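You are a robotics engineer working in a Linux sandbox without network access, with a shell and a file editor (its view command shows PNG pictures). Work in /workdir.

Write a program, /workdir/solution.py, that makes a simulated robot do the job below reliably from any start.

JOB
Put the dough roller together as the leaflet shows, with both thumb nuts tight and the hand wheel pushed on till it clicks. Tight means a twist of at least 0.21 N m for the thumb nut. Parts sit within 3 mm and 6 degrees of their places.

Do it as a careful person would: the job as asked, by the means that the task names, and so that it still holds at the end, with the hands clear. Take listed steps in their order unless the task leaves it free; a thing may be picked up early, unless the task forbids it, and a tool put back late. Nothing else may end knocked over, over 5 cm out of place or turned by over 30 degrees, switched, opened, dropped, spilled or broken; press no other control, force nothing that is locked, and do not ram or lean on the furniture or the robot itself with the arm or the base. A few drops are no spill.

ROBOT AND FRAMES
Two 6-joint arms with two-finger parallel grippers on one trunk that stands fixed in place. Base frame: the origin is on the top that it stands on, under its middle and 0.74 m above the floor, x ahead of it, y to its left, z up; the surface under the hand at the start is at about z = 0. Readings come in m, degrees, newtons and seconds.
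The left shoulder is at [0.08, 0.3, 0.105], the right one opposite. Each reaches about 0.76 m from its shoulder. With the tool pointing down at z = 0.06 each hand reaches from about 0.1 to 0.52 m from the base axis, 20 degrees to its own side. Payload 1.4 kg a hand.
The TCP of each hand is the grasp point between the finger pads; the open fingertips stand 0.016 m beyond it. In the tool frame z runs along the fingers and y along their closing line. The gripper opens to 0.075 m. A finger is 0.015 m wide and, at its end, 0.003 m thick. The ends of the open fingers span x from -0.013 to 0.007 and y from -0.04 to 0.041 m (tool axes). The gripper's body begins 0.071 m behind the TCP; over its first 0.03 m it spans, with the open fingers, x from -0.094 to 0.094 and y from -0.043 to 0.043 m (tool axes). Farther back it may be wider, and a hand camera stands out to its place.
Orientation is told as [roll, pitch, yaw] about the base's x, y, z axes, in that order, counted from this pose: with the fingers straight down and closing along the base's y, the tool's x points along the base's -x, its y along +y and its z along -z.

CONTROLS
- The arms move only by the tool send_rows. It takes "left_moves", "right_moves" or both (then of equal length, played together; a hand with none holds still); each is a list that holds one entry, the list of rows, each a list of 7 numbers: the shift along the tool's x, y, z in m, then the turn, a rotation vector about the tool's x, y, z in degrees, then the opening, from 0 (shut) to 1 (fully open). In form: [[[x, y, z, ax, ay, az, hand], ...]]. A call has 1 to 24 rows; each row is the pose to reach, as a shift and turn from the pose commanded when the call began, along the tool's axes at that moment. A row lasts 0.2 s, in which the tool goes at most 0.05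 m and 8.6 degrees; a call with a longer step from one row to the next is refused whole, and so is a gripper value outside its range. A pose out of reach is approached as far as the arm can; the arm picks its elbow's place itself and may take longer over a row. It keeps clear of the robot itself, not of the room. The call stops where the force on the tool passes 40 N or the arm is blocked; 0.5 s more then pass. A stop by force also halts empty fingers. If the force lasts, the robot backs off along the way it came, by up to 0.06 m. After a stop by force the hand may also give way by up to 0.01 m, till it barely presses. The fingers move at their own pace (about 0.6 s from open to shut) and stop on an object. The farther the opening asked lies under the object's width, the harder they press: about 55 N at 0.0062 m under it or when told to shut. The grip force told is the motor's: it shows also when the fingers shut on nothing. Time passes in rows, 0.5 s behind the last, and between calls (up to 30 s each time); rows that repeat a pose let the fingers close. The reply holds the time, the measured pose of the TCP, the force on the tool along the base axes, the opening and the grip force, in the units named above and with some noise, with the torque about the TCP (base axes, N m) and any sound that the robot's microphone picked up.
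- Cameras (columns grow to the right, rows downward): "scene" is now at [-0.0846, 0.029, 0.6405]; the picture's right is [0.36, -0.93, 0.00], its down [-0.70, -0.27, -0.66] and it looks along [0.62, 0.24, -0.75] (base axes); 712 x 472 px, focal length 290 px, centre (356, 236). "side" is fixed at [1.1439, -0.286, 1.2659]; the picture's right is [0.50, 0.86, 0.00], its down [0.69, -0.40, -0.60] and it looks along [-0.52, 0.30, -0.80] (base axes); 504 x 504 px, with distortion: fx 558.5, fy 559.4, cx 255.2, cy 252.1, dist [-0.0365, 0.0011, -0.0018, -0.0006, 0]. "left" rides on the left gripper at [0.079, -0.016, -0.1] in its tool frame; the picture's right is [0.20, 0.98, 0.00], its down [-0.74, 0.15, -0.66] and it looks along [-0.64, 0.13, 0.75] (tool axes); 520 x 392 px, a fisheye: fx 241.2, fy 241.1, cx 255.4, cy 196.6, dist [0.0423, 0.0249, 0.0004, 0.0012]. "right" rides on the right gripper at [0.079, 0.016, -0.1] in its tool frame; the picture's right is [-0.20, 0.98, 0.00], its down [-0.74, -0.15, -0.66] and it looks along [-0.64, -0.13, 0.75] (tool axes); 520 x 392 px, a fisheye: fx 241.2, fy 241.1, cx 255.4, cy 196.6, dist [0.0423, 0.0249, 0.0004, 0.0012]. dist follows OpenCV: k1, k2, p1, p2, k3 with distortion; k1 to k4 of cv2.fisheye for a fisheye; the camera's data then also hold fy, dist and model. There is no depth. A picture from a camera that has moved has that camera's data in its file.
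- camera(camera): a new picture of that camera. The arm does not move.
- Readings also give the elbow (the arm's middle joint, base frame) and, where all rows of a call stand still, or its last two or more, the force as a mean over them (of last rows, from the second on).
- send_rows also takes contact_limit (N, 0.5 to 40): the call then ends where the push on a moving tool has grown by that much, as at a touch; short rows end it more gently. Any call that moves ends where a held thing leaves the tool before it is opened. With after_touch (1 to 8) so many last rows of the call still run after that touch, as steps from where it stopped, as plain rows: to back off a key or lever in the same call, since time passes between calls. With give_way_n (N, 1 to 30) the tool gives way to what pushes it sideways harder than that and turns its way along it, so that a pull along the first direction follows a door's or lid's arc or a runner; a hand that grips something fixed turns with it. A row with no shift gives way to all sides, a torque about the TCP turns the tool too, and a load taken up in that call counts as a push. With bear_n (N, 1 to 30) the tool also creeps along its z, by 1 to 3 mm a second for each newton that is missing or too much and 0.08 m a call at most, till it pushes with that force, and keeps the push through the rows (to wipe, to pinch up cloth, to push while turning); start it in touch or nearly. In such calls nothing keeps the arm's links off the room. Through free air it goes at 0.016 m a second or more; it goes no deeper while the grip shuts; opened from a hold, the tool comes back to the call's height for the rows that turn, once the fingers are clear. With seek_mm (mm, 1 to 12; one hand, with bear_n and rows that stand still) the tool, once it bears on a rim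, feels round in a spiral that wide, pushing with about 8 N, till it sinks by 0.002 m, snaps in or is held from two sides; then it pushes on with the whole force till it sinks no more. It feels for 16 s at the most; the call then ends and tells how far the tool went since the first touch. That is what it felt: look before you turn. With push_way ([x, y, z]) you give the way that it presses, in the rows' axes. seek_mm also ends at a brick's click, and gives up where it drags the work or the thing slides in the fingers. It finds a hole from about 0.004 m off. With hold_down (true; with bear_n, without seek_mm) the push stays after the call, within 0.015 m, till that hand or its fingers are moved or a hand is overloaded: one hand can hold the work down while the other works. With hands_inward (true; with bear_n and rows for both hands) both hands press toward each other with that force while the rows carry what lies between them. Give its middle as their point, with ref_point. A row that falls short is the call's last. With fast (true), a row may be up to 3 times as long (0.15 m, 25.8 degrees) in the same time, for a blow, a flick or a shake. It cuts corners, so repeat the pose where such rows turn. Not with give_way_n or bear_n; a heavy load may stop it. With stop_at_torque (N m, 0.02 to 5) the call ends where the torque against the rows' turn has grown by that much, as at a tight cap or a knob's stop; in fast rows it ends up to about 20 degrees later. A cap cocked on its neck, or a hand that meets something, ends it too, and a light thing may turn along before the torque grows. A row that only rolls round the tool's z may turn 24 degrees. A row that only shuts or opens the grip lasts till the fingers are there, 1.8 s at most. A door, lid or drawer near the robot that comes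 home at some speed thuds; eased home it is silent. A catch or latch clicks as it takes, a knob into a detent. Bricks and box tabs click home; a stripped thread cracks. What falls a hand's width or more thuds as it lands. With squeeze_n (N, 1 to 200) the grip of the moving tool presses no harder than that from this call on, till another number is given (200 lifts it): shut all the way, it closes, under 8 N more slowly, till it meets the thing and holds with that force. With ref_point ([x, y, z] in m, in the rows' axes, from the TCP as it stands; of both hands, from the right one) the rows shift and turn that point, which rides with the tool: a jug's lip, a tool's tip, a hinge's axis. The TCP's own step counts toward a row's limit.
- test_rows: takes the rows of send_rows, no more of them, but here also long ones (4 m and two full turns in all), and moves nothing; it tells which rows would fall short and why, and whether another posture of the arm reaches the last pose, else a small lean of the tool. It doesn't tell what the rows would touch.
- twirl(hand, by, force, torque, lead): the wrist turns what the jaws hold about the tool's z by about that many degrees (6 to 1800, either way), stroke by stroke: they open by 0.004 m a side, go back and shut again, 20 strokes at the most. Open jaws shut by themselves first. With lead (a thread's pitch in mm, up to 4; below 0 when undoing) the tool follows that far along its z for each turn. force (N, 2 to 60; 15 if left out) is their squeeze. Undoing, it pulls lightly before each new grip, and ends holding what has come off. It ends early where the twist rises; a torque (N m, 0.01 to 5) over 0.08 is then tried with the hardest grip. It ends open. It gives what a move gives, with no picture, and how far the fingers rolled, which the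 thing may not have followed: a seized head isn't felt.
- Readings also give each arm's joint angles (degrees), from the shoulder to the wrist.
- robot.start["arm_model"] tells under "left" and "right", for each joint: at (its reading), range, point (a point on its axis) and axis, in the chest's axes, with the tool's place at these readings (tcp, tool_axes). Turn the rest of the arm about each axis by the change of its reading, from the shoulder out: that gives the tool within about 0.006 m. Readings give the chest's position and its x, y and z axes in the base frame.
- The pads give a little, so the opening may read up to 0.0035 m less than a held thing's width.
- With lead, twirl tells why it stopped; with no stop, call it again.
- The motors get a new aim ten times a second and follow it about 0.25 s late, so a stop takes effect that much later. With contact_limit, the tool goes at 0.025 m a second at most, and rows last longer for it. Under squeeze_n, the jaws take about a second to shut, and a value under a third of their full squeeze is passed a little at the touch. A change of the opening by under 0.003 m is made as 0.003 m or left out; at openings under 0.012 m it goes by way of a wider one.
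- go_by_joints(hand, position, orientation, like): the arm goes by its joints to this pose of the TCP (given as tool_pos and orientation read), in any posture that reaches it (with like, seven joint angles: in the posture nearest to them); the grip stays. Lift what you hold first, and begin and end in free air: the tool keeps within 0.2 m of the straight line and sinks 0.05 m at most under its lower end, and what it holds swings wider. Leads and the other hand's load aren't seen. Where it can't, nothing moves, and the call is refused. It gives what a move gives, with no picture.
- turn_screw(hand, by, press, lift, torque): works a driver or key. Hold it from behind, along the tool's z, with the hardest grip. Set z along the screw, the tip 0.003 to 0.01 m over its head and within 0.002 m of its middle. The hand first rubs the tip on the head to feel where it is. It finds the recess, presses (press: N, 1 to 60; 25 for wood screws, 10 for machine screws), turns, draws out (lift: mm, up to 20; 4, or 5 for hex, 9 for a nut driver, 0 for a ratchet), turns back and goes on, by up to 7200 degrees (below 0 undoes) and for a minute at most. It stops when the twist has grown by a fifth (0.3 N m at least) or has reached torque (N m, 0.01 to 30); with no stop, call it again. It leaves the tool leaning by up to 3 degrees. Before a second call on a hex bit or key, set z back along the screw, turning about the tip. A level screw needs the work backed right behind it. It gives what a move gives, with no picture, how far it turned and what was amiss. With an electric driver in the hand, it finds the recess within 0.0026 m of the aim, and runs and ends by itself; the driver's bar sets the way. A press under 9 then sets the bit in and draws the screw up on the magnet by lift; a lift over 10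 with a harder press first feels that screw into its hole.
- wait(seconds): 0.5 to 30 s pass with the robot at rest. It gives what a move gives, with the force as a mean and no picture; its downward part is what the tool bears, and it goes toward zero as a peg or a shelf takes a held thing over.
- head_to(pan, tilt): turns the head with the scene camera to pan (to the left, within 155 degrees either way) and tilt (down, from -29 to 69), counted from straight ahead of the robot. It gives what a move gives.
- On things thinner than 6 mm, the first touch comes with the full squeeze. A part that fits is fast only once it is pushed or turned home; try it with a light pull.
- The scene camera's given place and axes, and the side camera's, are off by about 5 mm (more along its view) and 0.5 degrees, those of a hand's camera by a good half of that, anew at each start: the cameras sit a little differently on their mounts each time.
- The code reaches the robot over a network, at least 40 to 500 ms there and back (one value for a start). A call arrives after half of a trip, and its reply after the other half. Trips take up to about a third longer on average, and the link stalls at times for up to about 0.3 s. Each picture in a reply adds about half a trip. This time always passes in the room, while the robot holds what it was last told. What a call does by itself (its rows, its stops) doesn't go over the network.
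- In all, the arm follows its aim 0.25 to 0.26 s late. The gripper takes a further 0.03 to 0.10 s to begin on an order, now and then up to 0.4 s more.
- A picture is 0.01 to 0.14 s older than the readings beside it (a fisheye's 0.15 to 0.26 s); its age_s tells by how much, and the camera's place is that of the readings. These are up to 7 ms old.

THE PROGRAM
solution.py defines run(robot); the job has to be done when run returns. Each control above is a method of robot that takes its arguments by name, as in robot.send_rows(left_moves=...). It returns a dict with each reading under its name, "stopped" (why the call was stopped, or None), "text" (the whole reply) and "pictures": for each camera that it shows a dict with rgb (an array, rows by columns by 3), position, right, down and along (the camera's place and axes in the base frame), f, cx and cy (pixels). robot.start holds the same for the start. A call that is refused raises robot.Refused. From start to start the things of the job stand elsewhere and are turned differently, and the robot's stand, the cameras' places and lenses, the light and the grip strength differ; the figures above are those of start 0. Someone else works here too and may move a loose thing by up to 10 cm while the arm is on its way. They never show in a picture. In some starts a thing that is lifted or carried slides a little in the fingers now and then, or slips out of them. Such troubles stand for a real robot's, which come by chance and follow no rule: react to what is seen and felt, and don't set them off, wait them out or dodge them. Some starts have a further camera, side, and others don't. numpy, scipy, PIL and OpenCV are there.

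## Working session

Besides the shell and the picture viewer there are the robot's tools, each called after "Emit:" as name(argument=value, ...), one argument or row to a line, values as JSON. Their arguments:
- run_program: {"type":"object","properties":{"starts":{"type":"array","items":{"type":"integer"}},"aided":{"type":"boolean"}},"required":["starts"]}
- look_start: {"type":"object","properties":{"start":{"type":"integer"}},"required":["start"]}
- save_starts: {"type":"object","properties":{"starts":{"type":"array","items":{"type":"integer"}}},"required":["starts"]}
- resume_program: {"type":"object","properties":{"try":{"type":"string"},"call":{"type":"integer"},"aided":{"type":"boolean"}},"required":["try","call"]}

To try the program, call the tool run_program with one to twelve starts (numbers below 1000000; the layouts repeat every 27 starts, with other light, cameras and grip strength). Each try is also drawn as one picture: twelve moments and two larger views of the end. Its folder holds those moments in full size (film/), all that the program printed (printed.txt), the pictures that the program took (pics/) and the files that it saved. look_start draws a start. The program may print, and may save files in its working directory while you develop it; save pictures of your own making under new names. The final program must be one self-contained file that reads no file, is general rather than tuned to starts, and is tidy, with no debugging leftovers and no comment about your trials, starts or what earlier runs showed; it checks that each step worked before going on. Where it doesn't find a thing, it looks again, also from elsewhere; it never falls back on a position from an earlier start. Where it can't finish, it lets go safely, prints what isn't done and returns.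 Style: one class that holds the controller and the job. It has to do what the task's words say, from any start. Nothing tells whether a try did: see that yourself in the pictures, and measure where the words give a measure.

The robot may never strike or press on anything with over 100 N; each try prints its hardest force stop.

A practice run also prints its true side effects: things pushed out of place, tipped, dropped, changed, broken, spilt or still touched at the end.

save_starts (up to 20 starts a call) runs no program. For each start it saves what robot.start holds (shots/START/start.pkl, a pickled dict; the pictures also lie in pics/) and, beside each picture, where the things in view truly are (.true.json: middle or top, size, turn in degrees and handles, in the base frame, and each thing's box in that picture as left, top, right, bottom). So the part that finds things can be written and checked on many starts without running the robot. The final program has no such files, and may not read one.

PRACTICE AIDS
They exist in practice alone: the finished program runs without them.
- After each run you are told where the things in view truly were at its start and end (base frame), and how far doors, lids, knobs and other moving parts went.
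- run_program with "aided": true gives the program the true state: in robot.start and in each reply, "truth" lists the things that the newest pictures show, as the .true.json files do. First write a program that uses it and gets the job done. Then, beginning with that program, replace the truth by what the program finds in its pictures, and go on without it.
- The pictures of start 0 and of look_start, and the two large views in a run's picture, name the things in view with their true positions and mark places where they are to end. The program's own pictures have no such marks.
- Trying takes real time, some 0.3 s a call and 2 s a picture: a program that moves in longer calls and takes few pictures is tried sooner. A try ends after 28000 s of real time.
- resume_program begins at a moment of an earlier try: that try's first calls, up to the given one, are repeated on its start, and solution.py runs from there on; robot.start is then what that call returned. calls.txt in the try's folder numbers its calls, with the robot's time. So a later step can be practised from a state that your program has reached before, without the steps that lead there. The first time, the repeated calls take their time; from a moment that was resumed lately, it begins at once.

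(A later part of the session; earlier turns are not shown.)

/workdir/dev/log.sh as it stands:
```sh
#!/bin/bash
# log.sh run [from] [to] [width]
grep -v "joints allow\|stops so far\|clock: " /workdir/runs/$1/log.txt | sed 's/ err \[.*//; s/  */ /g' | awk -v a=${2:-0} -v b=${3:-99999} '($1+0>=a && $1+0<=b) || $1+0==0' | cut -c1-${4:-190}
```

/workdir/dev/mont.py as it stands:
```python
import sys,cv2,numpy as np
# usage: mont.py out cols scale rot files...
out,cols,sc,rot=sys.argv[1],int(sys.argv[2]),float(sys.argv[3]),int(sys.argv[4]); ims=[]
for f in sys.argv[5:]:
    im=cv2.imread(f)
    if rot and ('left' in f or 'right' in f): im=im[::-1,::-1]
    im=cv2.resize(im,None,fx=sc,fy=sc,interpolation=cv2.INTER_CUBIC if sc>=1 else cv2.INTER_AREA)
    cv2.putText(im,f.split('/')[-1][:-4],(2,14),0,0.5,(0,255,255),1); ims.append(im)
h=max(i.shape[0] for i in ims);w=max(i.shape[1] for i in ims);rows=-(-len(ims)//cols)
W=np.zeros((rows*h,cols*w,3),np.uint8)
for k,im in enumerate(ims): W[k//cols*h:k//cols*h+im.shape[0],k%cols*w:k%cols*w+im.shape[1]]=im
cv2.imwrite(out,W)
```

```bash
cd /workdir && for s in 0 1 7 8 13 15 25; do echo "=== $s"; dev/log.sh 027_start$s 1 4000 150 | grep  "=====\|LOST\|check False\|STOPPED\|REACH\|FAILED\|picked False\|put False\|let_down False" | sed 's/; the commanded.*//; s/ real.*//; s/\[[^]]*\] clock/ /; s/send_rows stopped in//' | tr '\n' '|' | cut -c1-2200; echo; done
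```

```text
=== 0
 8 REACH ["left hand out of reach, approached as far as the arm can: row 1 (row 1: the arm can't take that pose from this posture; short by 0.01 m and| 15 REACH ["left hand out of reach, approached as far as the arm can: row 17 (row 17: the arm can't take that pose from this posture; short by 0.013 m| 29 ===== bearing   80.2| 54 let_down False at [-4.2 -0.3 19.64 0.39 -2.36 0.67] F [-4. -2. 2.] w 25.0| 67 ===== bearing   156.3| 95 ===== drive roller   212.7| 122 ===== block   267.2| 165 ===== block   363.4| 202 ===== upper roller   439.2| 225 ===== cap   485.9| 249 ===== cap   532.2| 266 ===== bridge   562.1| 291 picked False F [-1. -2. 1.] w 37.8| 297 STOPPED  row 4 (left hand): the force on the tool passed its limit at 40 N (the readings are from after the stop); the comman| 300 picked False F [ 0. -1. 0.] w 37.8| 320 picked False F [-1. -1. -0.] w 37.6| 366 picked False F [-0. -0. 0.] w 37.6| 448 let_down False at [ 0.05 -0.63 6.54 -0.55 0.29 0.03] F [-8. -2. -7.] w 21.7| 465 ===== nut   1056.4| 610 STOPPED  row 17 (left hand): the held thing left the tool| 625 ===== nut   1409.1| 822 ===== plate   1844.7| 847 ===== plate   1892.6| 881 STOPPED  row 4 (left hand): the force on the tool passed its limit at 59 N (the readings are from after the stop); the comman| 885 ===== wheel   1978.6|

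=== 1
 11 ===== bearing   31.6| 38 ===== bearing   91.1| 67 ===== drive roller   154.1| 94 ===== block   212.2| 119 ===== block   265.4| 147 let_down False at [ 2.09 -0.82 64.76 0.49 -0.49 -0.16] F [-1. 1. 1.] w 24.8| 160 let_down False at [-0.79 -0.82 13.17 0.16 0.98 -0.3 ] F [2. 4. 3.] w 24.9| 173 let_down False at [-0.04 -0.94 27.75 0.23 0.16 -0.26] F [2. 6. 2.] w 24.9| 196 ===== upper roller   448.2| 224 ===== cap   509.3| 247 ===== cap   556.0| 280 ===== bridge   629.4| 307 ===== nut   686.0| 456 ===== nut   1047.4| 612 ===== plate   1423.1| 638 ===== plate   1482.2| 678 STOPPED  row 4 (left hand): the force on the tool passed its limit at 57 N (the readings are from after the stop); the comman| 682 ===== wheel   1582.0|

=== 7
 34 ===== bearing   96.2| 64 ===== bearing   152.4| 86 ===== drive roller   190.6| 109 ===== block   230.7| 137 ===== block   281.1| 165 ===== upper roller   332.6| 191 ===== cap   379.1| 219 ===== cap   431.8| 243 let_down False at [ 2.36 -2.54 19.44 0.41 -1.35 -0.48] F [-2. -3. -3.] w 24.8| 257 ===== bridge   501.5| 290 ===== nut   566.8| 293 picked False F [-6. -2. -3.] w 46.4| 445 STOPPED  row 11 (left hand): the held thing left the tool| 490 ===== nut   986.6| 516 let_down False at [ 0.4 1.71 15.79 0.55 -1.79 0.37] F [-3. -3. -1.] w 30.8| 525 let_down False at [ 0.74 3.35 16.38 0.67 -1.91 0.32] F [-2. -2. 0.] w 30.8| 702 ===== plate   1435.3| 732 ===== plate   1499.8| 771 STOPPED  row 5 (left hand): the held thing left the tool| 773 LOST plate w 0.0 at [370.58 107.47 121.29]| 773 put False| 804 ===== wheel   1663.7| 830 let_down False at [ -2.65 -16.16 -7.04 -1.85 0.67 -0.86] F [-1. -1. -2.] w 16.0| 855 TRAVEL FAILED [ 1.64 36.27 129.91 -77.59 81.83 61.21] [ 1.58 34.21 129.86 -68.76 81.53 54.94]|

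=== 8
 13 ===== bearing   34.3| 48 ===== bearing   110.5| 76 ===== drive roller   172.2| 101 ===== block   225.2| 125 ===== block   269.3| 162 let_down False at [ 1.04 -1.04 39.42 0.4 -0.15 -0.79] F [-2. -3. -3.] w 24.8| 181 ===== upper roller   392.0| 210 ===== cap   448.8| 248 ===== cap   533.2| 272 ===== bridge   579.4| 307 ===== nut   655.1| 462 ===== nut   1003.2| 466 picked False F [ 1. -0. -1.] w 46.7| 669 ===== plate   1495.9| 698 let_down False at [ 0.34 -1.94 9.48 -0.29 -1.36 -0.42] F [-12. 1. -4.] w 53.5| 720 let_down False at [ 1.13 4.18 6.88 0.6 -0.21 -0.27] F [-10. 0. -4.] w 53.5| 744 ===== plate   1660.2| 775 ===== wheel   1727.9|

=== 13
 12 ===== bearing   31.6| 35 ===== bearing   79.6| 66 ===== drive roller   143.4| 96 ===== block   202.1| 127 ===== block   264.2| 147 picked False F [ 0. -4. -1.] w 41.1| 175 ===== upper roller   372.3| 201 ===== cap   423.9| 227 ===== cap   475.5| 263 ===== bridge   546.2| 309 ===== nut   646.1| 331 check False| 363 let_down False at [ 2.79 -1.51 22.7 -1.05 -2.65 -0.18] F [ 0. -0. 6.] w 30.2| 385 let_down False at [ 0.56 3.06 24.21 -0.14 -2.29 0.03] F [-0. 1. 7.] w 30.2| 400 let_down False at [ 2.11 -0.58 24.23 -0.59 -2.93 -0.19] F [-5. 1. 5.] w 30.2| 422 let_down False at [ 1.19 -0.18 24.2 -0.15 -2.83 -0.75] F [-3. 2. 6.] w 30.2| 444 let_down False at [-0.34 -0.13 25.25 -0.62 -2.11 -0.74] F [ 1. -1. 10.] w 30.2| 453 put False| 481 let_down False at [ 3.85 0.03 25.78 -1.08 -2.73 0.27] F [-3. 2. 6.] w 30.7| 503 let_down False at [-1.29 -2.86 26.19 -1.81 -1.9 0.06] F [-3. 2. 7.] w 30.7| 525 let_down False at [ 1.13 -3.74 26.58 -1.42 -2.8 -0.68] F [-1. 0. 10.] w 30.7| 547 let_down False at [ 1.83 -1.23 26.81 -0.83 -2.94 -0.4 ] F [-2. 0. 9.] w 30.4| 569 let_down False at [ 1.96 -3.48 25.44 -1.21 -3.48 -7.73] F [ 1. 1. 10.]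 w 30.4| 578 put False| 602 let_down False at [ 1.94 -0.47 21.91 -0.71 -2.25 -0.42] F [-3. 1. 4.] w 29.9| 624 let_down False at [-1.57 -1. 25.32 -0.16 -1.68 -1.04] F [ 0. -2. 11.] w 29.9| 646 let_down False at [ 1.75 3.69 25.37 0.39 -2.91 -0.25] F [-5. 2. 5.] w 29.9| 668 let_down False at [ 2.98 2.34 25.62 0.1 -3.31 -0.06] F [ 1. -2. 10.] w 29.9| 690 let_down False at [ 2.83 0.59 25.65 0.08 -3. -0.24] F [ 5. -3. 14.] w 29.9| 699 put False| 728 let_down False at [ 6.59 -2.91 21.03 -0.87 -2.99 0.09] F [-2. 2. 2.] w 30.7| 739 let_down False at [ 8.76 -2.56 21.06 -0.97 -3.14 0.3 ] F [ 1. -2. 3.] w 30.7| 750 let_down False at [10.49 -3.23 21.11 -1.17 -3.21 0.23] F [ 1. -0. 3.] w 30.7| 762 let_down False at [ 8.75 -1.66 20.82 -0.68 -3.02 0.36] F [ 2. -2. 4.] w 30.7| 777 let_down False at [ 4.89 -0.49 16.89 -0.62 -2.15 0.38] F [-2. 0. 1.] w 30.7| 787 put False| 813 let_down False at [ 4.65 -3.72 25.07 -1.74 -3.04 -0.55] F [-1. 1. 6.] w 30.4| 835 let_down False at [ 4.84 -4.13 27.09 -1.98 -3.99 -0.76] F [-2. 0. 5.] w 30.2| 857 let_down False at [ 6.31 -6

=== 15
 21 ===== bearing   65.7| 43 let_down False at [-5.5 0.2 21.11 0.5 -1.51 -0.47] F [-2. 0. 4.] w 25.2| 58 ===== bearing   149.2| 85 ===== drive roller   205.3| 112 ===== block   262.9| 143 let_down False at [ 1.41 1.18 33.72 -0.36 -0.31 1.44] F [-4. 1. -2.] w 25.0| 161 let_down False at [-0.13 1.1 35.3 0.08 0.02 0.96] F [1. 1. 0.] w 25.0| 175 ===== block   408.3| 220 ===== upper roller   516.3| 248 ===== cap   574.2| 272 ===== cap   621.0| 300 ===== bridge   678.6| 309 picked False F [2. 1. 1.] w 43.9| 318 picked False F [2. 3. 0.] w 49.9| 328 picked False F [-1. 0. -0.] w 43.9| 363 ===== nut   824.4| 513 ===== nut   1172.1| 699 ===== plate   1578.4| 732 check False| 783 let_down False at [ 0.61 -3.69 18.46 0.74 -0.83 0.01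] F [ 8. -1. 11.] w 53.3| 810 ===== plate   1840.3|

=== 25
 11 ===== bearing   29.9| 15 picked False F [0. 1. 1.] w 41.0| 26 STOPPED  row 5 (left hand): the held thing left the tool| 29 LOST bearing w 0.0 at [419.88 234.48 186.88]| 29 put False| 71 ===== bearing   176.4| 96 ===== drive roller   224.7| 121 ===== block   273.6| 146 ===== block   321.7| 157 picked False F [2. 1. 0.] w 41.0| 184 ===== upper roller   402.9| 209 ===== cap   455.0| 239 ===== cap   512.6| 263 ===== bridge   558.0| 291 ===== nut   613.0| 460 ===== nut   954.3| 467 REACH ["left hand out of reach, approached as far as the arm can: row 2 (row 2: the arm would meet the robot's body; short by 0.004 m and 0.0 deg| 485 let_down False at [ 7.45 -9.23 12.67 -1.76 -1.42 0.35] F [ 0. -2. 0.] w 30.2| 688 ===== plate   1427.3| 723 ===== plate   1506.6| 767 ===== wheel   1601.7| 797 let_down False at [ -4.38 -16.48 -4.77 -2.71 1.93 -0.24] F [-1. 2. -0.] w 15.8| 819 let_down False at [ -4.26 -16.12 -4.53 -2.58 1.86 -0.48] F [ 0. 0. -1.] w 15.8| 841 let_down False at [ -3.16 -14.59 -1.55 -2.11 0.92 -0.36] F [ 0. 2. -1.] w 15.8| 863 let_down False at [ -3.82 -16.03 -4.25 -2.68 1.34 -0.14] F [-1. 1. -1.] w 15.8| 885 let_down False at [ -6.68 -15.46 -1.85 -2.38 0.99 -0.17] F [-2. -5. -0.] w 15.8| 894 put False|
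```

```bash
cd /workdir && cat tmp/d1.py; python3 tmp/d1.py 027_start2 20 25; python3 tmp/d1.py 027_start25 22 29; python3 tmp/d1.py 027_start7 766 773; dev/log.sh 027_start19 66 90 160 | grep -v tins; dev/log.sh 027_start7 732 804 160 | grep -v "tins\|route\|sight left frame"
```

```text
exec(open('dev/fake.py').read())
D=pickle.load(open(f'runs/{sys.argv[1]}/data.pkl','rb'));a,b=map(int,sys.argv[2:4])
for n,side,kind,grip,q0,q,aim,F,Tq in D:
    if a<=n<=b:
        T,pts,_=forward(side,q);print(n,side,kind,'q',np.degrees(q).round(0),'aim',np.degrees(aim).round(0),'tcp',(T[:3,3]*1e3).round(0),'wrist r %.0f'%(1e3*norm((pts[4]-arm_base(side))[:2])),np.round(F))
20 1 None q [-69.  30.  88.  54.  11. -49.] aim [-69.  30.  88.  53.  11. -49.] tcp [203. -76.  25.] wrist r 408 [ 0. -2.  2.]
21 1 None q [-69.  30.  88.  54.  11. -49.] aim [-69.  30.  88.  53.  11. -49.] tcp [203. -76.  25.] wrist r 408 [ 1. -4.  1.]
22 1 bearing q [-69.  29.  80.  63.  11. -49.] aim [-69.  28.  80.  63.  11. -49.] tcp [204. -76.  65.] wrist r 409 [ 2. -5.  1.]
24 1 bearing q [-46.  20.  75.  67.   8. -34.] aim [-46.  20.  75.  66.   8. -34.] tcp [338.  13. 149.] wrist r 382 [ 1. -2.  1.]
25 1 bearing q [14. -4. 93. 78. -2.  6.] aim [14. -4. 93. 78. -2.  6.] tcp [310. 363. 191.] wrist r 261 [-2. -0. -2.]
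22 1 None q [-79.  37.  73.  66. -16.  84.] aim [-79.  36.  73.  66. -16.  84.] tcp [ 140. -138.   44.] wrist r 436 [ 2. -4.  0.]
23 1 None q [-79.  37.  76.  61. -16.  84.] aim [-79.  37.  76.  61. -16.  84.] tcp [ 140. -139.   29.] wrist r 434 [-0.  3. -1.]
24 1 None q [-79.  37.  76.  61. -16.  84.] aim [-79.  37.  76.  61. -16.  84.] tcp [ 140. -139.   30.] wrist r 435 [ 0. -2.  0.]
25 1 bearing q [-79.  37.  68.  71. -16.  84.] aim [-79.  35.  67.  71. -16.  84.] tcp [ 140. -138.   68.] wrist r 435 [ 0.  0. -4.]
27 1 bearing q [-79.  26.  68.  71. -16.  84.] aim [-79.  25.  68.  70. -16.  84.] tcp [ 142. -137.  150.] wrist r 402 [-0.  1. -2.]
29 1 bearing q [-11.  17.  69.  75.   0.  -2.] aim [-11.  16.  68.  76.   0.  -3.] tcp [427. 227. 194.] wrist r 362 [-2. -0. -2.]
766 1 plate q [-38.  25.  74.  79.  -3.  57.] aim [-38.  25.  73.  79.  -3.  57.] tcp [368.  96. 121.] wrist r 386 [ 3. -2.  0.]
767 1 plate q [-38.  25.  74.  80.  -3.  57.] aim [-38.  25.  73.  80.  -3.  57.] tcp [364.  99. 121.] wrist r 385 [ 1. -0. -1.]
768 1 plate q [-38.  25.  74.  79.  -3.  57.] aim [-38.  25.  73.  79.  -3.  57.] tcp [367.  96. 121.] wrist r 386 [ 0.  1. -3.]
770 1 plate q [-38.  25.  74.  81.  -4.  57.] aim [-38.  25.  73.  80.  -4.  57.] tcp [360.  98. 121.] wrist r 384 [-0. -0. -2.]
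772 1 plate q [-38.  25.  74.  81.  -4.  57.] aim [-38.  25.  73.  81.  -4.  57.] tcp [359.  99. 122.] wrist r 383 [-1.  1. -2.]
 0 sight left frame q 0.87 n 1103 [-0.21 -0.41 -0.1 -0.01 0.04 -0.08]
 67 held True q 0.81 n 73 [-0.25 1.21 4.72 -0.8 4.96 -2.51]
 67 sight left frame q 0.62 n 523 [ 0.07 0.16 0.27 -0.03 0.04 0.01]
 67 let_down True at [ 3.07 -0.31 3. 2.47 4.56 2.31] F [-2. 1. -1.] w 25.1
 67 let_go
 71 put True
 72 sight left frame q 0.79 n 683 [-0.31 0.34 -0.03 -0.02 -0.05 -0.05]
 72 inspect bearing q [0.88 0.8 0.7 0.56 0.58 0.47 0.49 0.46 0.54 0.42 0.55 0.57 0.44 0.3 0.27 0.19] n 125 [-0.09 0.02 0.06 0.43 -0.44 0.34]
 72 check True
 72 ===== bearing [ 0. -116. 49.9] clock 160.4 real 334
 72 shove [ 70.99 168.33]
 72 route left 2 to [-56. -10. 130. 75. -23. 76.]
 73 STOPPED send_rows stopped in row 6 (left hand): the held thing left the tool; the commanded pose is now the measured one
 74 route left 2 to [-56. -10. 130. 75. -23. 76.]
 76 sight left bearing q 0.90 n 161 [-4.34 -5.48 0.32 0. 0.19 0.28]
 78 trim True [-4.61 3.3 1.31 0.49 0.5 -0.58] -> [-1.01 -0.45 -0.29 -0.52 -0.07 -0.04]
 79 trim False [ 0.57 -0.26 -1.06 -0.13 -0.23 -0.06] -> [ 0.57 -0.26 -1.06 -0.13 -0.23 -0.06]
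 83 known wheel(196,-118) plate(312,-305) plate(167,142) block(91,12) block(-44,-114) cap(116,-177) nut(175,-252) drive(559,291) upper(593,364) bridg(666,503) n
 83 pulled True
 83 shove [ 47.05 168.16]
 83 route left 3 to [-111. -6. 126. 79. 24. -80.]
 84 REACH ["left hand out of reach, approached as far as the arm can: row 22 (row 22: the arm would meet the robot's body; short by 0.026 m and 4.0 degrees)"]
 85 route left 1 to [-111. -6. 126. 79. 24. -80.]
 86 REACH ["left hand out of reach, approached as far as the arm can: row 2 (row 2: the arm would meet the robot's body; short by 0.025 m and 4.0 degrees)"]
 88 sight left bearing q 0.90 n 146 [ 0.54 -0.42 0.23 0.04 -0.04 0.29]
 89 REACH ["left hand out of reach, approached as far as the arm can: row 1 (row 1: the arm would meet the robot's body; short by 0.003 m and 1.0 degrees)"]
 732 inspect plate q [0.85 0.54 0.35] n 165 [ 0.52 -0.05 -0.93 -0.5 0.61 -0.31]
 732 check True
 732 ===== plate [-68. 0. 77.8] clock 1499.8 real 3039
 732 pick right plate at [ 636.4 -125.37 0. ] yaw -8 merit -4.11 z [-0. 0.57 -0.82] stop [0.2 0.02]
 737 sight right plate q 0.96 n 305 [-0.15 -1.44 0.07 0.16 -0.21 -0.58]
 739 trim True [ 2.59 0.83 5.66 0.05 -0.86 -0.26] -> [ 1.47 1.2 1.49 -0.06 0.26 -0.49]
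 741 trim True [ 1.43 1.37 -2.25 0.23 0.1 -0.15] -> [ 0.96 0.89 -1.06 0.68 -0.19 0.22]
 743 picked True F [5. 1. 0.] w 53.6
 743 put_down
 746 held True q 0.97 n 195 [-0.59 -0.17 3.46 0.04 -0.83 0.08]
 748 let_go
 751 pick left plate at [200.9 27.97 0. ] yaw 22 merit -1.18 z [ 0. 0. -1.] stop None
 755 sight left plate q 0.95 n 292 [ 0.74 0.17 0.14 -0.21 0. 0.71]
 756 trim False [ 1. -0.57 -1.23 -0.03 -0.28 -0.02] -> [ 1. -0.57 -1.23 -0.03 -0.28 -0.02]
 757 trim False [ 0.95 0.19 -0.83 -0.03 -0.29 0.08] -> [ 0.95 0.19 -0.83 -0.03 -0.29 0.08]
 759 picked True F [ 1. -1. -1.] w 53.6
 759 put_in
 761 held True q 0.88 n 225 [-0.27 0.13 4.31 0.93 -0.22 0.31]
 764 trim True [-4.55 -6.65 -8.95 -0.37 -2.07 -0.12] -> [ 1.18 -1.04 -1.4 0.97 -4.58 0.09]
 765 held True q 0.90 n 230 [-0.41 0.09 0.51 -0.2 1.99 -0.03]
 768 trim True [ 1.46 0.45 -0.17 -0.96 -4.22 0.01] -> [-0.46 1.31 0.01 -0.73 -3.94 0. ]
 769 held True q 0.90 n 227 [-0.13 0.04 0.14 -0.3 -0.02 0.01]
 771 STOPPED send_rows stopped in row 5 (left hand): the held thing left the tool; the commanded pose is now the measured one
 772 trim True [-4.92 1.74 -1.58 -0.37 -2.75 -0.02] -> [ 3.55 -0.49 -2.54 -0.8 -4.52 0.05]
 773 LOST plate w 0.0 at [370.58 107.47 121.29]
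 773 put False
 773 search ['plate']
 779 known wheel(421,-220) plate(274,114)
 779 missing {}
 779 pick left plate at [274.36 114.56 0. ] yaw -14 merit -1.18 z [ 0. 0. -1.] stop None
 782 sight left plate q 0.95 n 254 [ 4.56 1.54 -0.02 0. 0.04 -0.04]
 783 trim False [-1.22 1.1 -0.41 -0.08 -0.02 0.14] -> [-1.22 1.1 -0.41 -0.08 -0.02 0.14]
 784 trim False [ 0.15 -0.07 0.73 -0.2 -0.09 -0.16] -> [ 0.15 -0.07 0.73 -0.2 -0.09 -0.16]
 786 picked True F [ 2. -1. 0.] w 53.6
 786 put_in
 788 held True q 0.89 n 220 [-0.69 0.24 -1.67 0.57 -0.18 0.36]
 790 held True q 0.82 n 201 [-0.26 -0.05 0.21 0.47 -0.04 -0.07]
 793 trim True [-0.26 2.62 1.83 0.3 -0.61 0.04] -> [ 1.01 -0.45 0.21 -0.71 -0.53 -0.13]
 794 held True q 0.83 n 208 [-0.78 0.06 0.2 -0.18 0.24 -0.05]
 794 trim False [-0.36 0.61 -1.15 -0.21 -0.03 -0.08] -> [-0.36 0.61 -1.15 -0.21 -0.03 -0.08]
 794 let_down from [ 0.59 -0.81 18.45 -0.42 -0.77 0.08]
 796 held True q 0.86 n 215 [-0.41 -0.03 0.18 -0.06 -1.23 -0. ]
 796 wiggle from [ 1.52 0.69 13.86 -0.75 0.04 0.13] F [-4. 4. 3.] w 53.6
 799 held True q 0.58 n 153 [ 0.23 -0.2 -0.31 0.07 0.02 -0.13]
 799 let_down True at [ 0.07 1.93 4.43 0.52 -0.69 -0.19] F [0. 2. 0.] w 53.6
 799 let_go
 803 put True
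 804 inspect plate q [0.83 0.84 0.57] n 241 [ 0.34 -0.01 0.91 -0.63 0.59 -0.3 ]
 804 check True
 804 ===== wheel [ 0. -147. 69.9] clock 1663.7 real 3347
 804 pick right wheel at [ 421.97 -220.57 52. ] yaw -19 merit -0.94 z [ 0.77 0. -0.64] stop None
```

```bash
cd /workdir && grep -H "left the tool\|LOST" runs/0[12]*/log.txt runs/01*/printed.txt 2>/dev/null | cut -c1-170 | sed 's/  */ /g' | sort -u | head -50; ls runs | sed 's/_start.*//' | uniq -c | tr '\n' ' '
```

```text
runs/025_start25/log.txt: 69 LOST plate w 0.0 at [596.54 -39.63 17.58]
runs/027_start0/log.txt: 610 STOPPED send_rows stopped in row 17 (left hand): the held thing left the tool; the commanded pose is now the measured one
runs/027_start19/log.txt: 73 STOPPED send_rows stopped in row 6 (left hand): the held thing left the tool; the commanded pose is now the measured one
runs/027_start2/log.txt: 23 STOPPED send_rows stopped in row 5 (left hand): the held thing left the tool; the commanded pose is now the measured one
runs/027_start2/log.txt: 25 LOST bearing w 0.0 at [309.9 365.5 190.15]
runs/027_start25/log.txt: 26 STOPPED send_rows stopped in row 5 (left hand): the held thing left the tool; the commanded pose is now the measured one
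runs/027_start25/log.txt: 29 LOST bearing w 0.0 at [419.88 234.48 186.88]
runs/027_start4/log.txt: 125 LOST block w 0.0 at [ 389.97 -347.74 35.75]
runs/027_start4/log.txt: 500 STOPPED send_rows stopped in row 24 (left hand): the held thing left the tool; the commanded pose is now the measured one
runs/027_start7/log.txt: 445 STOPPED send_rows stopped in row 11 (left hand): the held thing left the tool; the commanded pose is now the measured one
runs/027_start7/log.txt: 771 STOPPED send_rows stopped in row 5 (left hand): the held thing left the tool; the commanded pose is now the measured one
runs/027_start7/log.txt: 773 LOST plate w 0.0 at [370.58 107.47 121.29]
      1 001       1 004       1 005       3 006      12 007      12 008       3 009       1 010       1 011       1 012       1 013       1 014       1 015       1 016       1 017       1 018       1 019       1 020       1 021       4 022       6 023       1 024      12 025       3 026      12 027 
```

```bash
cd /workdir && for r in runs/01[2-9]* runs/02*; do f=$r/log.txt; [ -f $f ] || f=$r/printed.txt; echo "$r picks: $(grep -c 'picked True' $f)"; done | tr '\n' ';'; echo; grep -h "held True" runs/027*/log.txt | sed 's/.*\[//; s/\]//' | awk '{m=0; for(i=1;i<=3;i++) if ($i*$i>m*m) m=$i; r=0; for(i=4;i<=6;i++) if ($i*$i>r*r) r=$i; if (m*m>9 || r*r>36) print}' | head -70
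```

```text
runs/012_start0 picks: 2;runs/013_start0 picks: 0;runs/014_start0 picks: 0;runs/015_start0 picks: 0;runs/016_start0 picks: 1;runs/017_start0 picks: 0;runs/018_start0 picks: 1;runs/019_start0 picks: 1;runs/020_start0 picks: 0;runs/021_start0 picks: 0;runs/022_start1 picks: 2;runs/022_start3 picks: 3;runs/022_start4 picks: 2;runs/022_start5 picks: 3;runs/023_start1 picks: 4;runs/023_start18 picks: 4;runs/023_start21 picks: 3;runs/023_start3 picks: 4;runs/023_start4 picks: 3;runs/023_start7 picks: 0;runs/024_start7 picks: 0;runs/025_start0 picks: 8;runs/025_start10 picks: 4;runs/025_start13 picks: 7;runs/025_start17 picks: 3;runs/025_start19 picks: 2;runs/025_start2 picks: 4;runs/025_start25 picks: 1;runs/025_start26 picks: 2;runs/025_start3 picks: 4;runs/025_start5 picks: 8;runs/025_start6 picks: 2;runs/025_start8 picks: 3;runs/026_start0 picks: 0;runs/026_start3 picks: 0;runs/026_start5 picks: 0;runs/027_start0 picks: 21;runs/027_start1 picks: 15;runs/027_start13 picks: 22;runs/027_start15 picks: 15;runs/027_start19 picks: 1;runs/027_start2 picks: 1;runs/027_start23 picks: 1;runs/027_start25 picks: 17;runs/027_start26 picks: 2;runs/027_start4 picks: 19;runs/027_start7 picks: 17;runs/027_start8 picks: 16;
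 6.96 -0.79 -9.12  0.67  7.8  -0.6 
-2.99  0.06  3.86 -0.28 -2.65 -0.06
-2.58  0.52  3.89 -0.44 -2.49  1.27
 0.58  0.05  3.27  0.   -0.33 -0.05
 0.07  1.24  6.2  -3.97 -1.02  0.4 
-1.38  0.9   3.15 -3.2  -1.55 -0.14
-2.63  0.56 10.9   1.27  8.24  0.53
-1.14  6.81 19.93 -3.46  6.74 -2.65
 3.47  0.56 -2.73 -0.42  0.96 -2.54
-3.81  0.56 -0.92 -0.68 -0.83 -0.63
 1.56 -0.35 -7.92 -0.75  0.26  0.22
-1.27  0.53  1.61  3.   -0.19  7.38
 4.36 -1.71 -5.27  5.51  1.56  6.28
 4.04 -0.04 -5.58  1.99  0.06  0.76
-5.45  0.69  6.84  1.06 -3.54  1.34
 2.96 -1.24 -4.34 -0.3   2.38 -1.58
 5.8  -0.54 -7.75  1.56  6.6  -1.2 
-3.15  0.22  3.9  -0.98 -0.68  0.56
-1.37  0.4  -3.47 -0.86  1.15 -0.71
 4.06 -0.09 -1.65  0.24  2.72 -0.51
 3.05 -0.46 -4.34 -0.01 -0.7  -0.38
-0.25  1.21  4.72 -0.8   4.96 -2.51
-1.21  0.32  6.05 -0.01 -0.    0.31
 2.82  0.43 -8.29 -1.89 -0.1   1.12
-3.11  0.67  1.24 -0.7  -0.01  0.9 
-11.08  -0.45  15.18  -0.09  -5.86   0.29
  6.45   0.78 -11.24  -0.01   2.35   0.86
 0.16 -0.83 -2.56  6.26  0.95  2.74
2.9  0.25 1.5  4.75 1.07 6.58
 0.05 -1.64 -4.35  2.71 -1.11  0.82
 0.06  1.5   4.01 -1.41  1.18 -0.66
-3.45  0.31 -3.26 -0.07  0.54 -0.18
 2.88  0.15 -4.17 -0.27  1.79  0.79
-0.59 -0.17  3.46  0.04 -0.83  0.08
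-0.27  0.13  4.31  0.93 -0.22  0.31
 0.95 -0.14 -3.14 -1.07 -0.71 -0.37
-2.12  0.73  6.68  1.58  1.7   0.37
 1.08 -0.54 -3.49 -0.43 -1.03 -0.07
 3.67  0.4  -4.3   0.4   1.26 -0.34
-3.65 -0.23  4.16 -0.21  0.09  0.33
```

```bash
cd /workdir && grep -h "pick \|only" runs/025_start2/log.txt runs/025_start25/log.txt | cut -c1-120; dev/log.sh 027_start13 316 334 170 | grep -v "route"; python3 dev/mont.py tmp/m.jpg 2 0.75 0 $(ls runs/027_start13/o03[23]*.jpg | tail -5 | head -4)
```

```text
   0 only ['bridge', 'nut', 'strip']
  16   pick left bridge at [141.15 722.73  -1.58] yaw 66 merit -1.09 z [-0.    0.57 -0.82] stop None
  48   pick left nut at [523.95  83.88  -1.29] yaw -3 merit 0.00 z [ 0.34  0.   -0.94] stop None
 183   pick left nut at [513.03  85.32  -2.61] yaw -3 merit -0.14 z [ 0.42  0.   -0.91] stop None
 317   pick left nut at [508.52  82.55  -2.25] yaw -3 merit -0.15 z [ 0.42  0.   -0.91] stop None
   0 only ['plate']
   9   pick left plate at [293.46 -90.58   0.94] yaw 81 merit -1.11 z [ 0.   -0.42 -0.91] stop None
  62   pick left plate at [ 627.38 -115.62   -1.68] yaw 21 merit -3.84 z [ 0.   -0.71 -0.71] stop [ 0.28 -0.1 ]
 0 sight left frame q 0.91 n 981 [-0.21 -0.17 0.12 -0.02 0. -0. ]
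 316 picked True F [ 1. -2. -2.] w 30.4
 316 put_in
 318 held True q 0.64 n 44 [ 0.97 0.15 -0.91 0.27 2.22 -0.51]
 318 sight left frame q 0.37 n 63 None
 320 held True q 0.58 n 37 [ 0.26 0.09 -0.24 0.16 0.28 -0.31]
 320 sight left frame q 0.36 n 55 None
 321 trim True [ 1.73 -0.16 -5.77 0.48 0.23 0.28] -> [ 0.1 -0.03 -0.39 0.04 -0.39 0.48]
 322 held True q 0.51 n 31 [ 0.11 0.14 -0.18 0.13 -0.04 -0.29]
 322 sight left frame q 0.13 n 5 None
 322 trim False [ 0.28 -0.21 -0.41 0.35 -0.42 0.4 ] -> [ 0.28 -0.21 -0.41 0.35 -0.42 0.4 ]
 322 let_down from [-1.07 0.45 21.6 -0.6 -0.37 -0.4 ]
 324 held True q 0.76 n 48 [-0.14 -0.48 -0.15 0.37 0.07 -0.35]
 324 sight left frame q 0.43 n 32 None
 324 let_down True at [ 0.12 -0.55 8.63 -0.56 1.54 -0.49] F [-4. 1. -1.] w 30.4
 324 let_go
 328 put True
 329 sight left frame q 0.35 n 8 None
 329 inspect nut q [0.3 0.43 0.39] n 30 None
 331 sight left frame q 0.00 n 0 None
 331 inspect nut q [0.24 0.33 0.26] n 14 None
 331 check False
 331 pick right nut at [ 295.56 -387.78 0. ] yaw -3 merit -1.52 z [ 0.34 0. -0.94] stop [0.28 0.1 ]
 334 sight right nut q 0.70 n 44 [ 0.57 4. -0.01 0.02 0.02 0.05]
```

View /workdir/tmp/m.jpg

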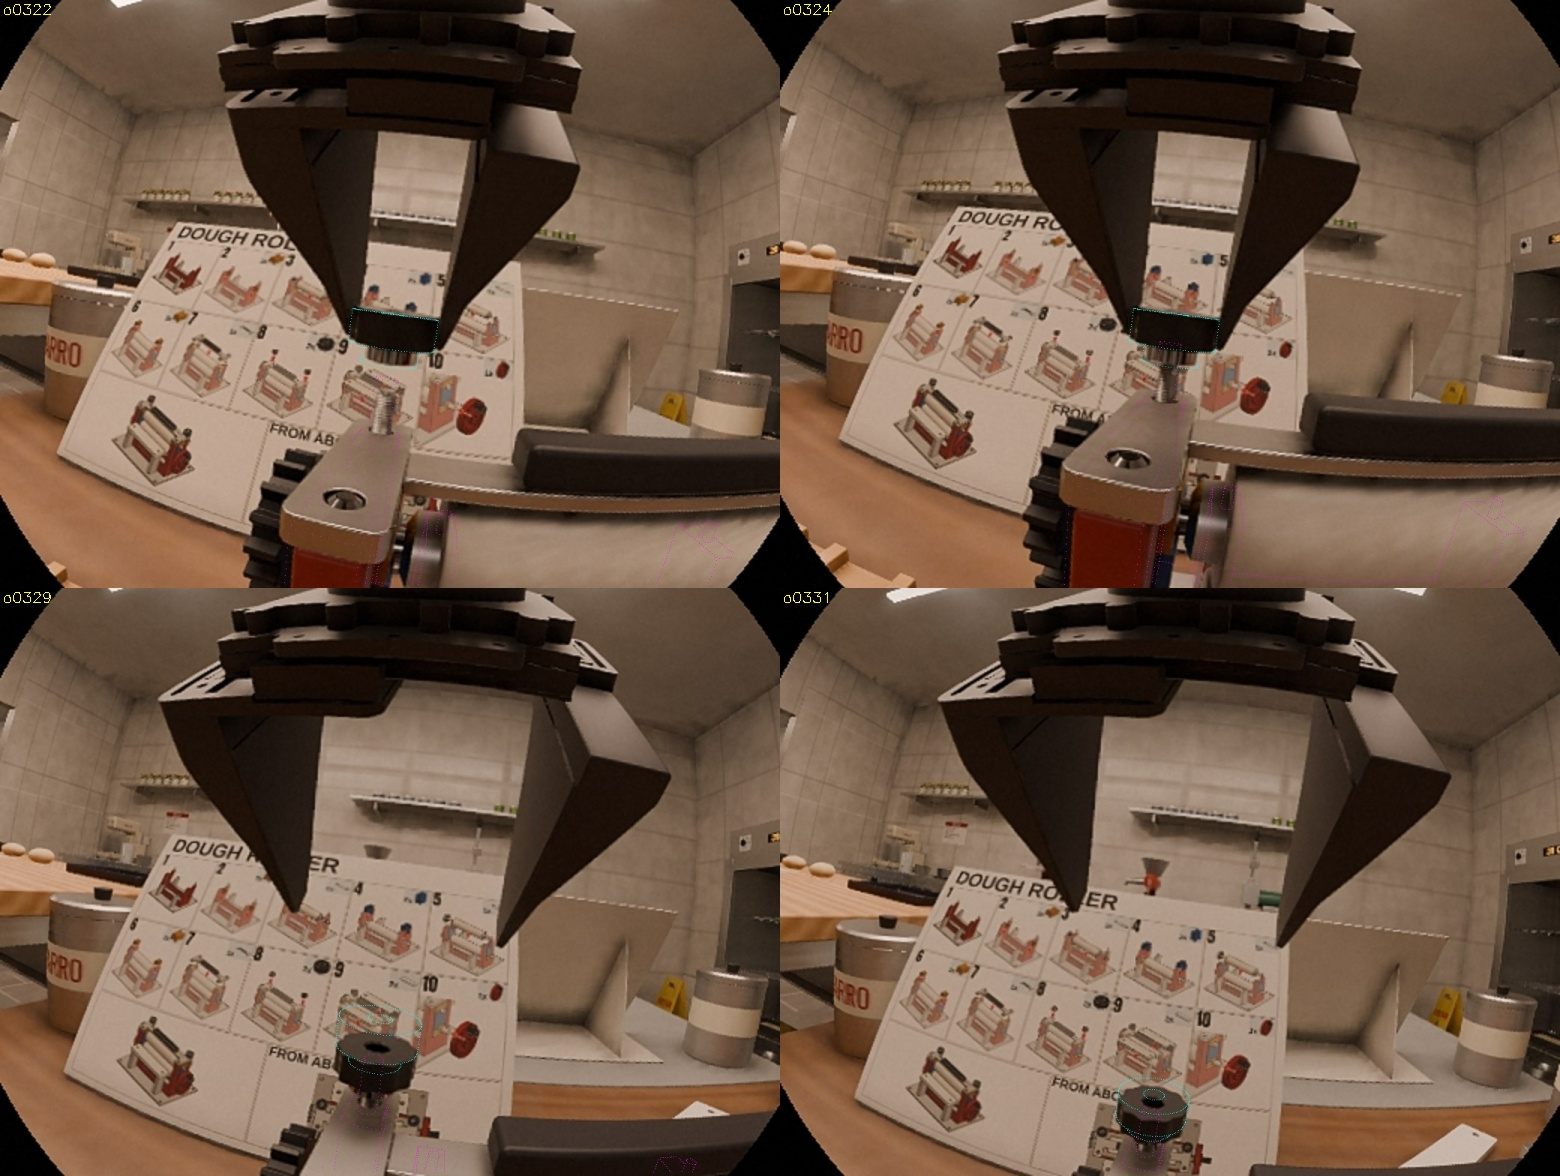

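```bash
cd /workdir && dev/log.sh 027_start25 723 768 170 | grep -v "route"; python3 tmp/d1.py 027_start25 757 772;  dev/log.sh 027_start1 660 683 170 | grep -v "route"; python3 tmp/d1.py 027_start1 670 683; ls runs/027_start25/o07[5-9]*
```

```text
 0 sight left frame q 0.40 n 510 None
 723 sight left frame q 0.57 n 27 None
 723 inspect plate q [0.97 0.98 0.36] n 192 [-0.19 -0.36 -2.75 -1.06 0.32 -0.15]
 723 check True
 723 ===== plate [-68. 0. 77.8] clock 1506.6 real 2945
 723 pick left plate at [ 626.34 -117.68 0. ] yaw 21 merit -4.32 z [ 0. -0.77 -0.64] stop [0.2 0.1]
 725 sight left plate q 0.69 n 148 [-1.02 0.23 0.01 -0.28 -0.13 -0.08]
 726 trim False [ 1.07 -1.92 6.62 -0.32 -0.69 -0.15] -> [ 1.07 -1.92 6.62 -0.32 -0.69 -0.15]
 727 trim False [ 1.27 -1.06 -2.07 -0.21 -0.39 0.04] -> [ 1.27 -1.06 -2.07 -0.21 -0.39 0.04]
 729 picked True F [-14. 6. -4.] w 53.3
 729 put_down
 731 held True q 0.74 n 119 [-3.11 0.67 1.24 -0.7 -0.01 0.9 ]
 733 let_go
 736 pick left plate at [206.51 91.49 0. ] yaw 0 merit -1.18 z [ 0. 0. -1.] stop None
 738 sight left plate q 0.94 n 263 [-1.18 2.32 0.36 -0.05 -0.01 0.11]
 741 trim True [-1.54 3.38 3.43 0.2 0.03 0.1 ] -> [-0.36 0.53 1.7 -0.2 -0.27 0.01]
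 744 trim True [ 2.36 -4.95 1.11 -1.11 -0.46 -0.18] -> [-1.28 2.89 0.92 0.79 0.55 -0.31]
 746 picked True F [-0. 1. -2.] w 53.6
 746 put_in
 748 held True q 0.91 n 226 [-1.11 0.48 -0.22 0.57 0.2 0.25]
 748 sight left frame q 0.74 n 99 [-0.61 -0.53 -0.47 -0.03 0.09 -0.01]
 750 held True q 0.91 n 227 [-0.17 -0. 0.03 0.19 0.07 -0.03]
 750 sight left frame q 0.73 n 81 [ 0.62 -0.26 0.36 -0.03 -0.1 -0.07]
 751 trim True [ 1.32 1.81 1.38 0.26 -0.56 -0.06] -> [ 0.02 0.45 0.86 -0.2 -0.21 -0.05]
 752 held True q 0.92 n 230 [-0.08 -0.01 0.01 0.09 0.01 -0.01]
 752 sight left frame q 0.88 n 81 [ 1.09 -2.87 1.02 -0.34 -0.22 -0.09]
 755 trim True [ 0.67 -2.74 1.79 -0.75 -0.53 -0.1 ] -> [-0.52 0.45 -0.1 0.52 -0.09 0.14]
 756 held True q 0.87 n 216 [-0.26 -0.02 -0.17 -0.11 0.22 -0.09]
 756 sight left frame q 0.72 n 77 [ 2.47 -2.16 1.59 -0.32 -0.39 -0.06]
 757 trim True [ 1.28 0.79 0.54 0.21 -0.28 0.05] -> [ 0.18 -0.47 0.32 -0.25 0.08 0.06]
 757 let_down from [-0.07 0.37 16.98 -0.5 -0.96 -0.06]
 759 held True q 0.92 n 228 [ 0.35 -0.06 -0.08 0.23 0.38 0. ]
 759 sight left frame q 0.78 n 79 [ 1.87 -1.6 1.06 -0.3 -0.28 0.1 ]
 759 wiggle from [ 0.59 2.82 9.22 1.82 0.48 -0.18] F [-3. 2. 3.] w 53.6
 762 held True q 0.86 n 213 [ 0.16 0.1 0.31 -0.11 -0.17 0.19]
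 762 sight left frame q 0.70 n 79 [ 1.84 1.28 0.51 0.04 -0.17 0.26]
 762 let_down True at [ 0.77 2.92 2.19 0.68 -0.57 -0.47] F [-1. -0. -2.] w 53.6
 762 let_go
 766 put True
 767 sight left frame q 0.81 n 157 [ 1.34 2.11 -0.06 0.16 -0.04 0.07]
 767 inspect plate q [0.83 0.83 0.51] n 229 [ 0.71 0.7 -2.21 1.33 -0.46 -0.17]
 767 check True
 767 ===== wheel [ 0. -147. 69.9] clock 1601.7 real 3140
 767 pick right wheel at [ 383.96 -204.07 52. ] yaw 13 merit -0.94 z [ 0.77 0. -0.64] stop None
757 1 plate q [-42.  11.  94.  69.  -0.  56.] aim [-42.  11.  94.  69.  -0.  56.] tcp [325. 113. 116.] wrist r 330 [ 1. -1. -1.]
758 1 plate q [-42.  13.  94.  70.   0.  56.] aim [-42.  15.  94.  69.  -0.  56.] tcp [326. 114. 108.] wrist r 336 [-3.  2.  3.]
761 1 plate q [-41.  12.  96.  67.   0.  57.] aim [-41.  12.  96.  67.  -1.  56.] tcp [326. 117. 101.] wrist r 332 [-1. -0. -2.]
763 1 None q [-41.  12.  96.  67.   1.  57.] aim [-41.  12.  96.  67.   1.  57.] tcp [326. 117. 101.] wrist r 333 [-0. -0. -1.]
764 1 None q [-41.  12.  96.  67.   1.  57.] aim [-41.  12.  96.  67.   1.  57.] tcp [326. 117. 101.] wrist r 333 [ 0. -0.  0.]
765 1 None q [-41.  12.  85.  79.   1.  56.] aim [-42.  12.  85.  79.   1.  56.] tcp [325. 118. 152.] wrist r 331 [-1. -0. -0.]
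766 1 None q [-41.  12.  85.  78.   1.  56.] aim [-42.  12.  85.  79.   1.  56.] tcp [325. 118. 152.] wrist r 330 [-0. -0. -0.]
769 1 None q [ 75. -16.  95.  82.  -0.   1.] aim [ 75. -15.  95.  82.   0.   0.] tcp [115. 506. 222.] wrist r 202 [-1. -2. -1.]
770 -1 None q [ 18. -28. 140.  20.  -3.   6.] aim [ 18. -28. 141.  19.  -4.   6.] tcp [ 341. -214.  106.] wrist r 200 [-2. -1.  0.]
772 -1 None q [ 18. -24. 145.  13.  -4.   7.] aim [ 19. -25. 146.  12.  -5.   6.] tcp [ 344. -213.   73.] wrist r 207 [ 2.  0. -1.]
 0 sight left frame q 0.83 n 1405 [-0.09 0.03 -0.28 0. 0.01 0. ]
 661 trim True [ 2.35 -4.26 1.18 -0.77 -0.53 0.01] -> [-2.29 1.32 -1.33 1.08 0.74 -0.19]
 663 picked True F [ 1. -0. -1.] w 53.5
 663 put_in
 666 held True q 0.89 n 224 [-1.43 -0.11 -0.02 1.39 -0.06 0.21]
 666 sight left frame q 0.24 n 45 None
 669 trim True [-0.4 -5.27 -8.93 -0.96 -0.19 0.09] -> [ 0.06 -0.1 -0.21 0.39 -2.62 -0.1 ]
 670 held True q 0.84 n 214 [ 0. 0.04 0.1 0.76 -0.05 0.01]
 670 sight left frame q 0.64 n 53 [-0.16 -0.04 -0.11 0. 0.03 -0.02]
 672 trim True [-1.92 -0.73 -0.32 0.36 -1.5 -0.25] -> [ 0.63 -0.3 -0.51 0.45 -1.91 0.06]
 673 held True q 0.89 n 226 [-0.14 -0.22 -0.49 0.66 0.44 -0.17]
 673 sight left frame q 0.97 n 78 [ 0.03 0.05 0.17 -0. -0.03 0.01]
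 673 trim False [ 0.28 -0.18 -0.2 0.9 -1.47 -0.09] -> [ 0.28 -0.18 -0.2 0.9 -1.47 -0.09]
 673 let_down from [-0.02 0.1 17.5 -1.22 0.25 0.11]
 675 held True q 0.90 n 224 [ 0.09 -0.01 0.07 -0.43 -0.27 0.12]
 675 sight left frame q 0.96 n 191 [-0.53 0.02 -0.01 -0.01 0.06 0.01]
 675 let_down True at [-0.06 -0.1 3.57 -0.07 3.29 -0.08] F [-8. 3. 2.] w 53.4
 675 let_go
 678 STOPPED send_rows stopped in row 4 (left hand): the force on the tool passed its limit at 57 N (the readings are from after the stop); the commanded pose is now the 
 681 put True
 682 sight left frame q 0.25 n 19 [-0.06 0.14 -0.11 -0. 0.02 0.05]
 682 inspect plate q [0.91 0.91 0.79] n 266 [-0.01 0.24 -2.7 1.72 0.13 -0.05]
 682 check True
 682 ===== wheel [ 0. -147. 69.9] clock 1582.0 real 3275
 682 pick right wheel at [ 424.98 -146.91 52. ] yaw 3 merit -0.94 z [ 0.77 0. -0.64] stop None
671 1 plate q [ -14.    4.  103.   77.   -1. -103.] aim [ -14.    4.  102.   76.   -1. -103.] tcp [327. 187. 115.] wrist r 287 [-3.  0. -2.]
672 1 plate q [ -14.    4.  103.   77.   -1. -103.] aim [ -14.    4.  102.   76.   -1. -103.] tcp [327. 186. 115.] wrist r 287 [-1.  0. -2.]
674 1 plate q [ -14.    7.  103.   77.   -1. -103.] aim [ -14.    8.  103.   76.   -1. -103.] tcp [327. 185. 102.] wrist r 295 [-8.  3.  2.]
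676 1 None q [ -14.    7.  103.   77.   -1. -103.] aim [ -14.    7.  102.   76.   -1. -103.] tcp [327. 186. 103.] wrist r 294 [-2.  0. -1.]
677 1 None q [ -14.    6.  103.   77.   -1. -103.] aim [ -14.    7.  102.   76.   -1. -103.] tcp [323. 186. 103.] wrist r 291 [-9.  1. -8.]
679 1 None q [ -14.    6.  103.   77.   -1. -103.] aim [ -14.    6.  103.   77.   -1. -103.] tcp [322. 185. 104.] wrist r 291 [-7.  0. -4.]
680 1 None q [ -14.   -2.  104.   76.   -1. -103.] aim [ -14.   -1.  103.   77.   -1. -103.] tcp [321. 186. 138.] wrist r 266 [-3.  0. -2.]
681 1 None q [ -14.   -2.  104.   76.   -1. -103.] aim [ -14.   -1.  103.   77.   -1. -103.] tcp [321. 186. 138.] wrist r 266 [-3.  0. -2.]
runs/027_start25/o0750.jpg
runs/027_start25/o0752.jpg
runs/027_start25/o0756.jpg
runs/027_start25/o0759.jpg
runs/027_start25/o0762.jpg
runs/027_start25/o0767.jpg
runs/027_start25/o0771.jpg
runs/027_start25/o0779.jpg
runs/027_start25/o0781.jpg
runs/027_start25/o0785.jpg
runs/027_start25/o0789.jpg
runs/027_start25/o0794.jpg
runs/027_start25/o0797.jpg
runs/027_start25/o0799.jpg
```

```bash
cd /workdir && python3 dev/mont.py tmp/m.jpg 3 0.55 0 runs/027_start25/o0762.jpg runs/027_start25/o0767.jpg runs/027_start25/o0771.jpg runs/027_start25/o0797.jpg runs/027_start1/o0675.jpg runs/027_start1/o0682.jpg; dev/log.sh 027_start25 767 800 170
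```

```text
 0 sight left frame q 0.40 n 510 None
 767 sight left frame q 0.81 n 157 [ 1.34 2.11 -0.06 0.16 -0.04 0.07]
 767 inspect plate q [0.83 0.83 0.51] n 229 [ 0.71 0.7 -2.21 1.33 -0.46 -0.17]
 767 check True
 767 ===== wheel [ 0. -147. 69.9] clock 1601.7 real 3140
 767 pick right wheel at [ 383.96 -204.07 52. ] yaw 13 merit -0.94 z [ 0.77 0. -0.64] stop None
 767 route left 2 to [ 75. -15. 95. 82. 0. 0.]
 769 route right 1 to [ 18. -27. 140. 20. -3. 6.]
 771 sight right wheel q 0.76 n 240 [ 2.93 0.9 -0.08 -0.04 -0. -0.79]
 772 trim False [ 0.4 -0.5 4.48 -0.04 -0.63 -0.01] -> [ 0.4 -0.5 4.48 -0.04 -0.63 -0.01]
 775 trim True [ 0.71 -0.21 3.78 0.11 -0.71 0.04] -> [-0.08 -0.19 -0.13 -0.27 -0.06 0.24]
 777 picked True F [-1. -1. -2.] w 15.8
 777 put_in
 777 route right 1 to [ 60. 2. 138. -5. -59. 41.]
 779 held True q 0.90 n 140 [-0.65 0.61 -0.08 -1.11 -0.56 -0.58]
 779 sight right frame q 0.57 n 305 [ 0.27 0.29 1.15 0.06 -0.07 -0.07]
 781 held True q 0.87 n 136 [-0.19 -0.05 0.16 0.03 -0.08 0.01]
 781 sight right frame q 0.62 n 339 [-1.23 0.38 -0.38 0.11 0.07 0.13]
 784 trim True [ 2. 2.28 2.52 0.92 -1.35 -0.17] -> [ 2.1 0.79 3.82 0.53 -1.79 -0.53]
 785 held True q 0.87 n 135 [ 0.1 -0.04 0.07 0.02 0.13 0.07]
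 785 sight right frame q 0.64 n 354 [ 0.97 -0. 0.62 0.19 -0.08 -0.28]
 788 trim True [ 2.91 0.41 4.67 0.65 -2.14 -1.09] -> [ 3.48 2.04 4.71 0.18 -2.01 -0.42]
 789 held True q 0.84 n 132 [ 0.1 0.05 -0.29 0.04 0.02 0.03]
 789 sight right frame q 0.65 n 358 [ 0.62 0.17 0.64 0.16 -0.07 -0.21]
 792 trim True [ 3.58 2.14 4.85 0.21 -2.06 -0.39] -> [ 2.37 0.79 3.72 0.37 -1.87 -0.7 ]
 792 let_down from [ -5.34 -23.6 -3.78 -0.37 1.87 0.7 ]
 794 held True q 0.88 n 139 [-0. -0.05 0.18 -0.07 0.1 0.14]
 794 sight right frame q 0.67 n 372 [-1.06 1.29 0.18 0.19 0.01 -0. ]
 794 wiggle from [ -3.37 -18.04 -7.77 -3.21 2.95 -0.32] F [-0. -2. -1.] w 15.8
 797 held True q 0.88 n 138 [-0.1 -0.01 -0.04 0.1 -0.07 -0. ]
 797 sight right frame q 0.73 n 406 [-0.55 0.96 0.22 0.35 -0.15 -0.08]
 797 let_down False at [ -4.38 -16.48 -4.77 -2.71 1.93 -0.24] F [-1. 2. -0.] w 15.8
 799 held True q 0.87 n 135 [ 0.02 -0.02 -0.03 0.02 0.04 0.03]
 799 sight right frame q 0.50 n 260 [ 0.82 -0.78 0.2 0.08 0. -0.18]
```

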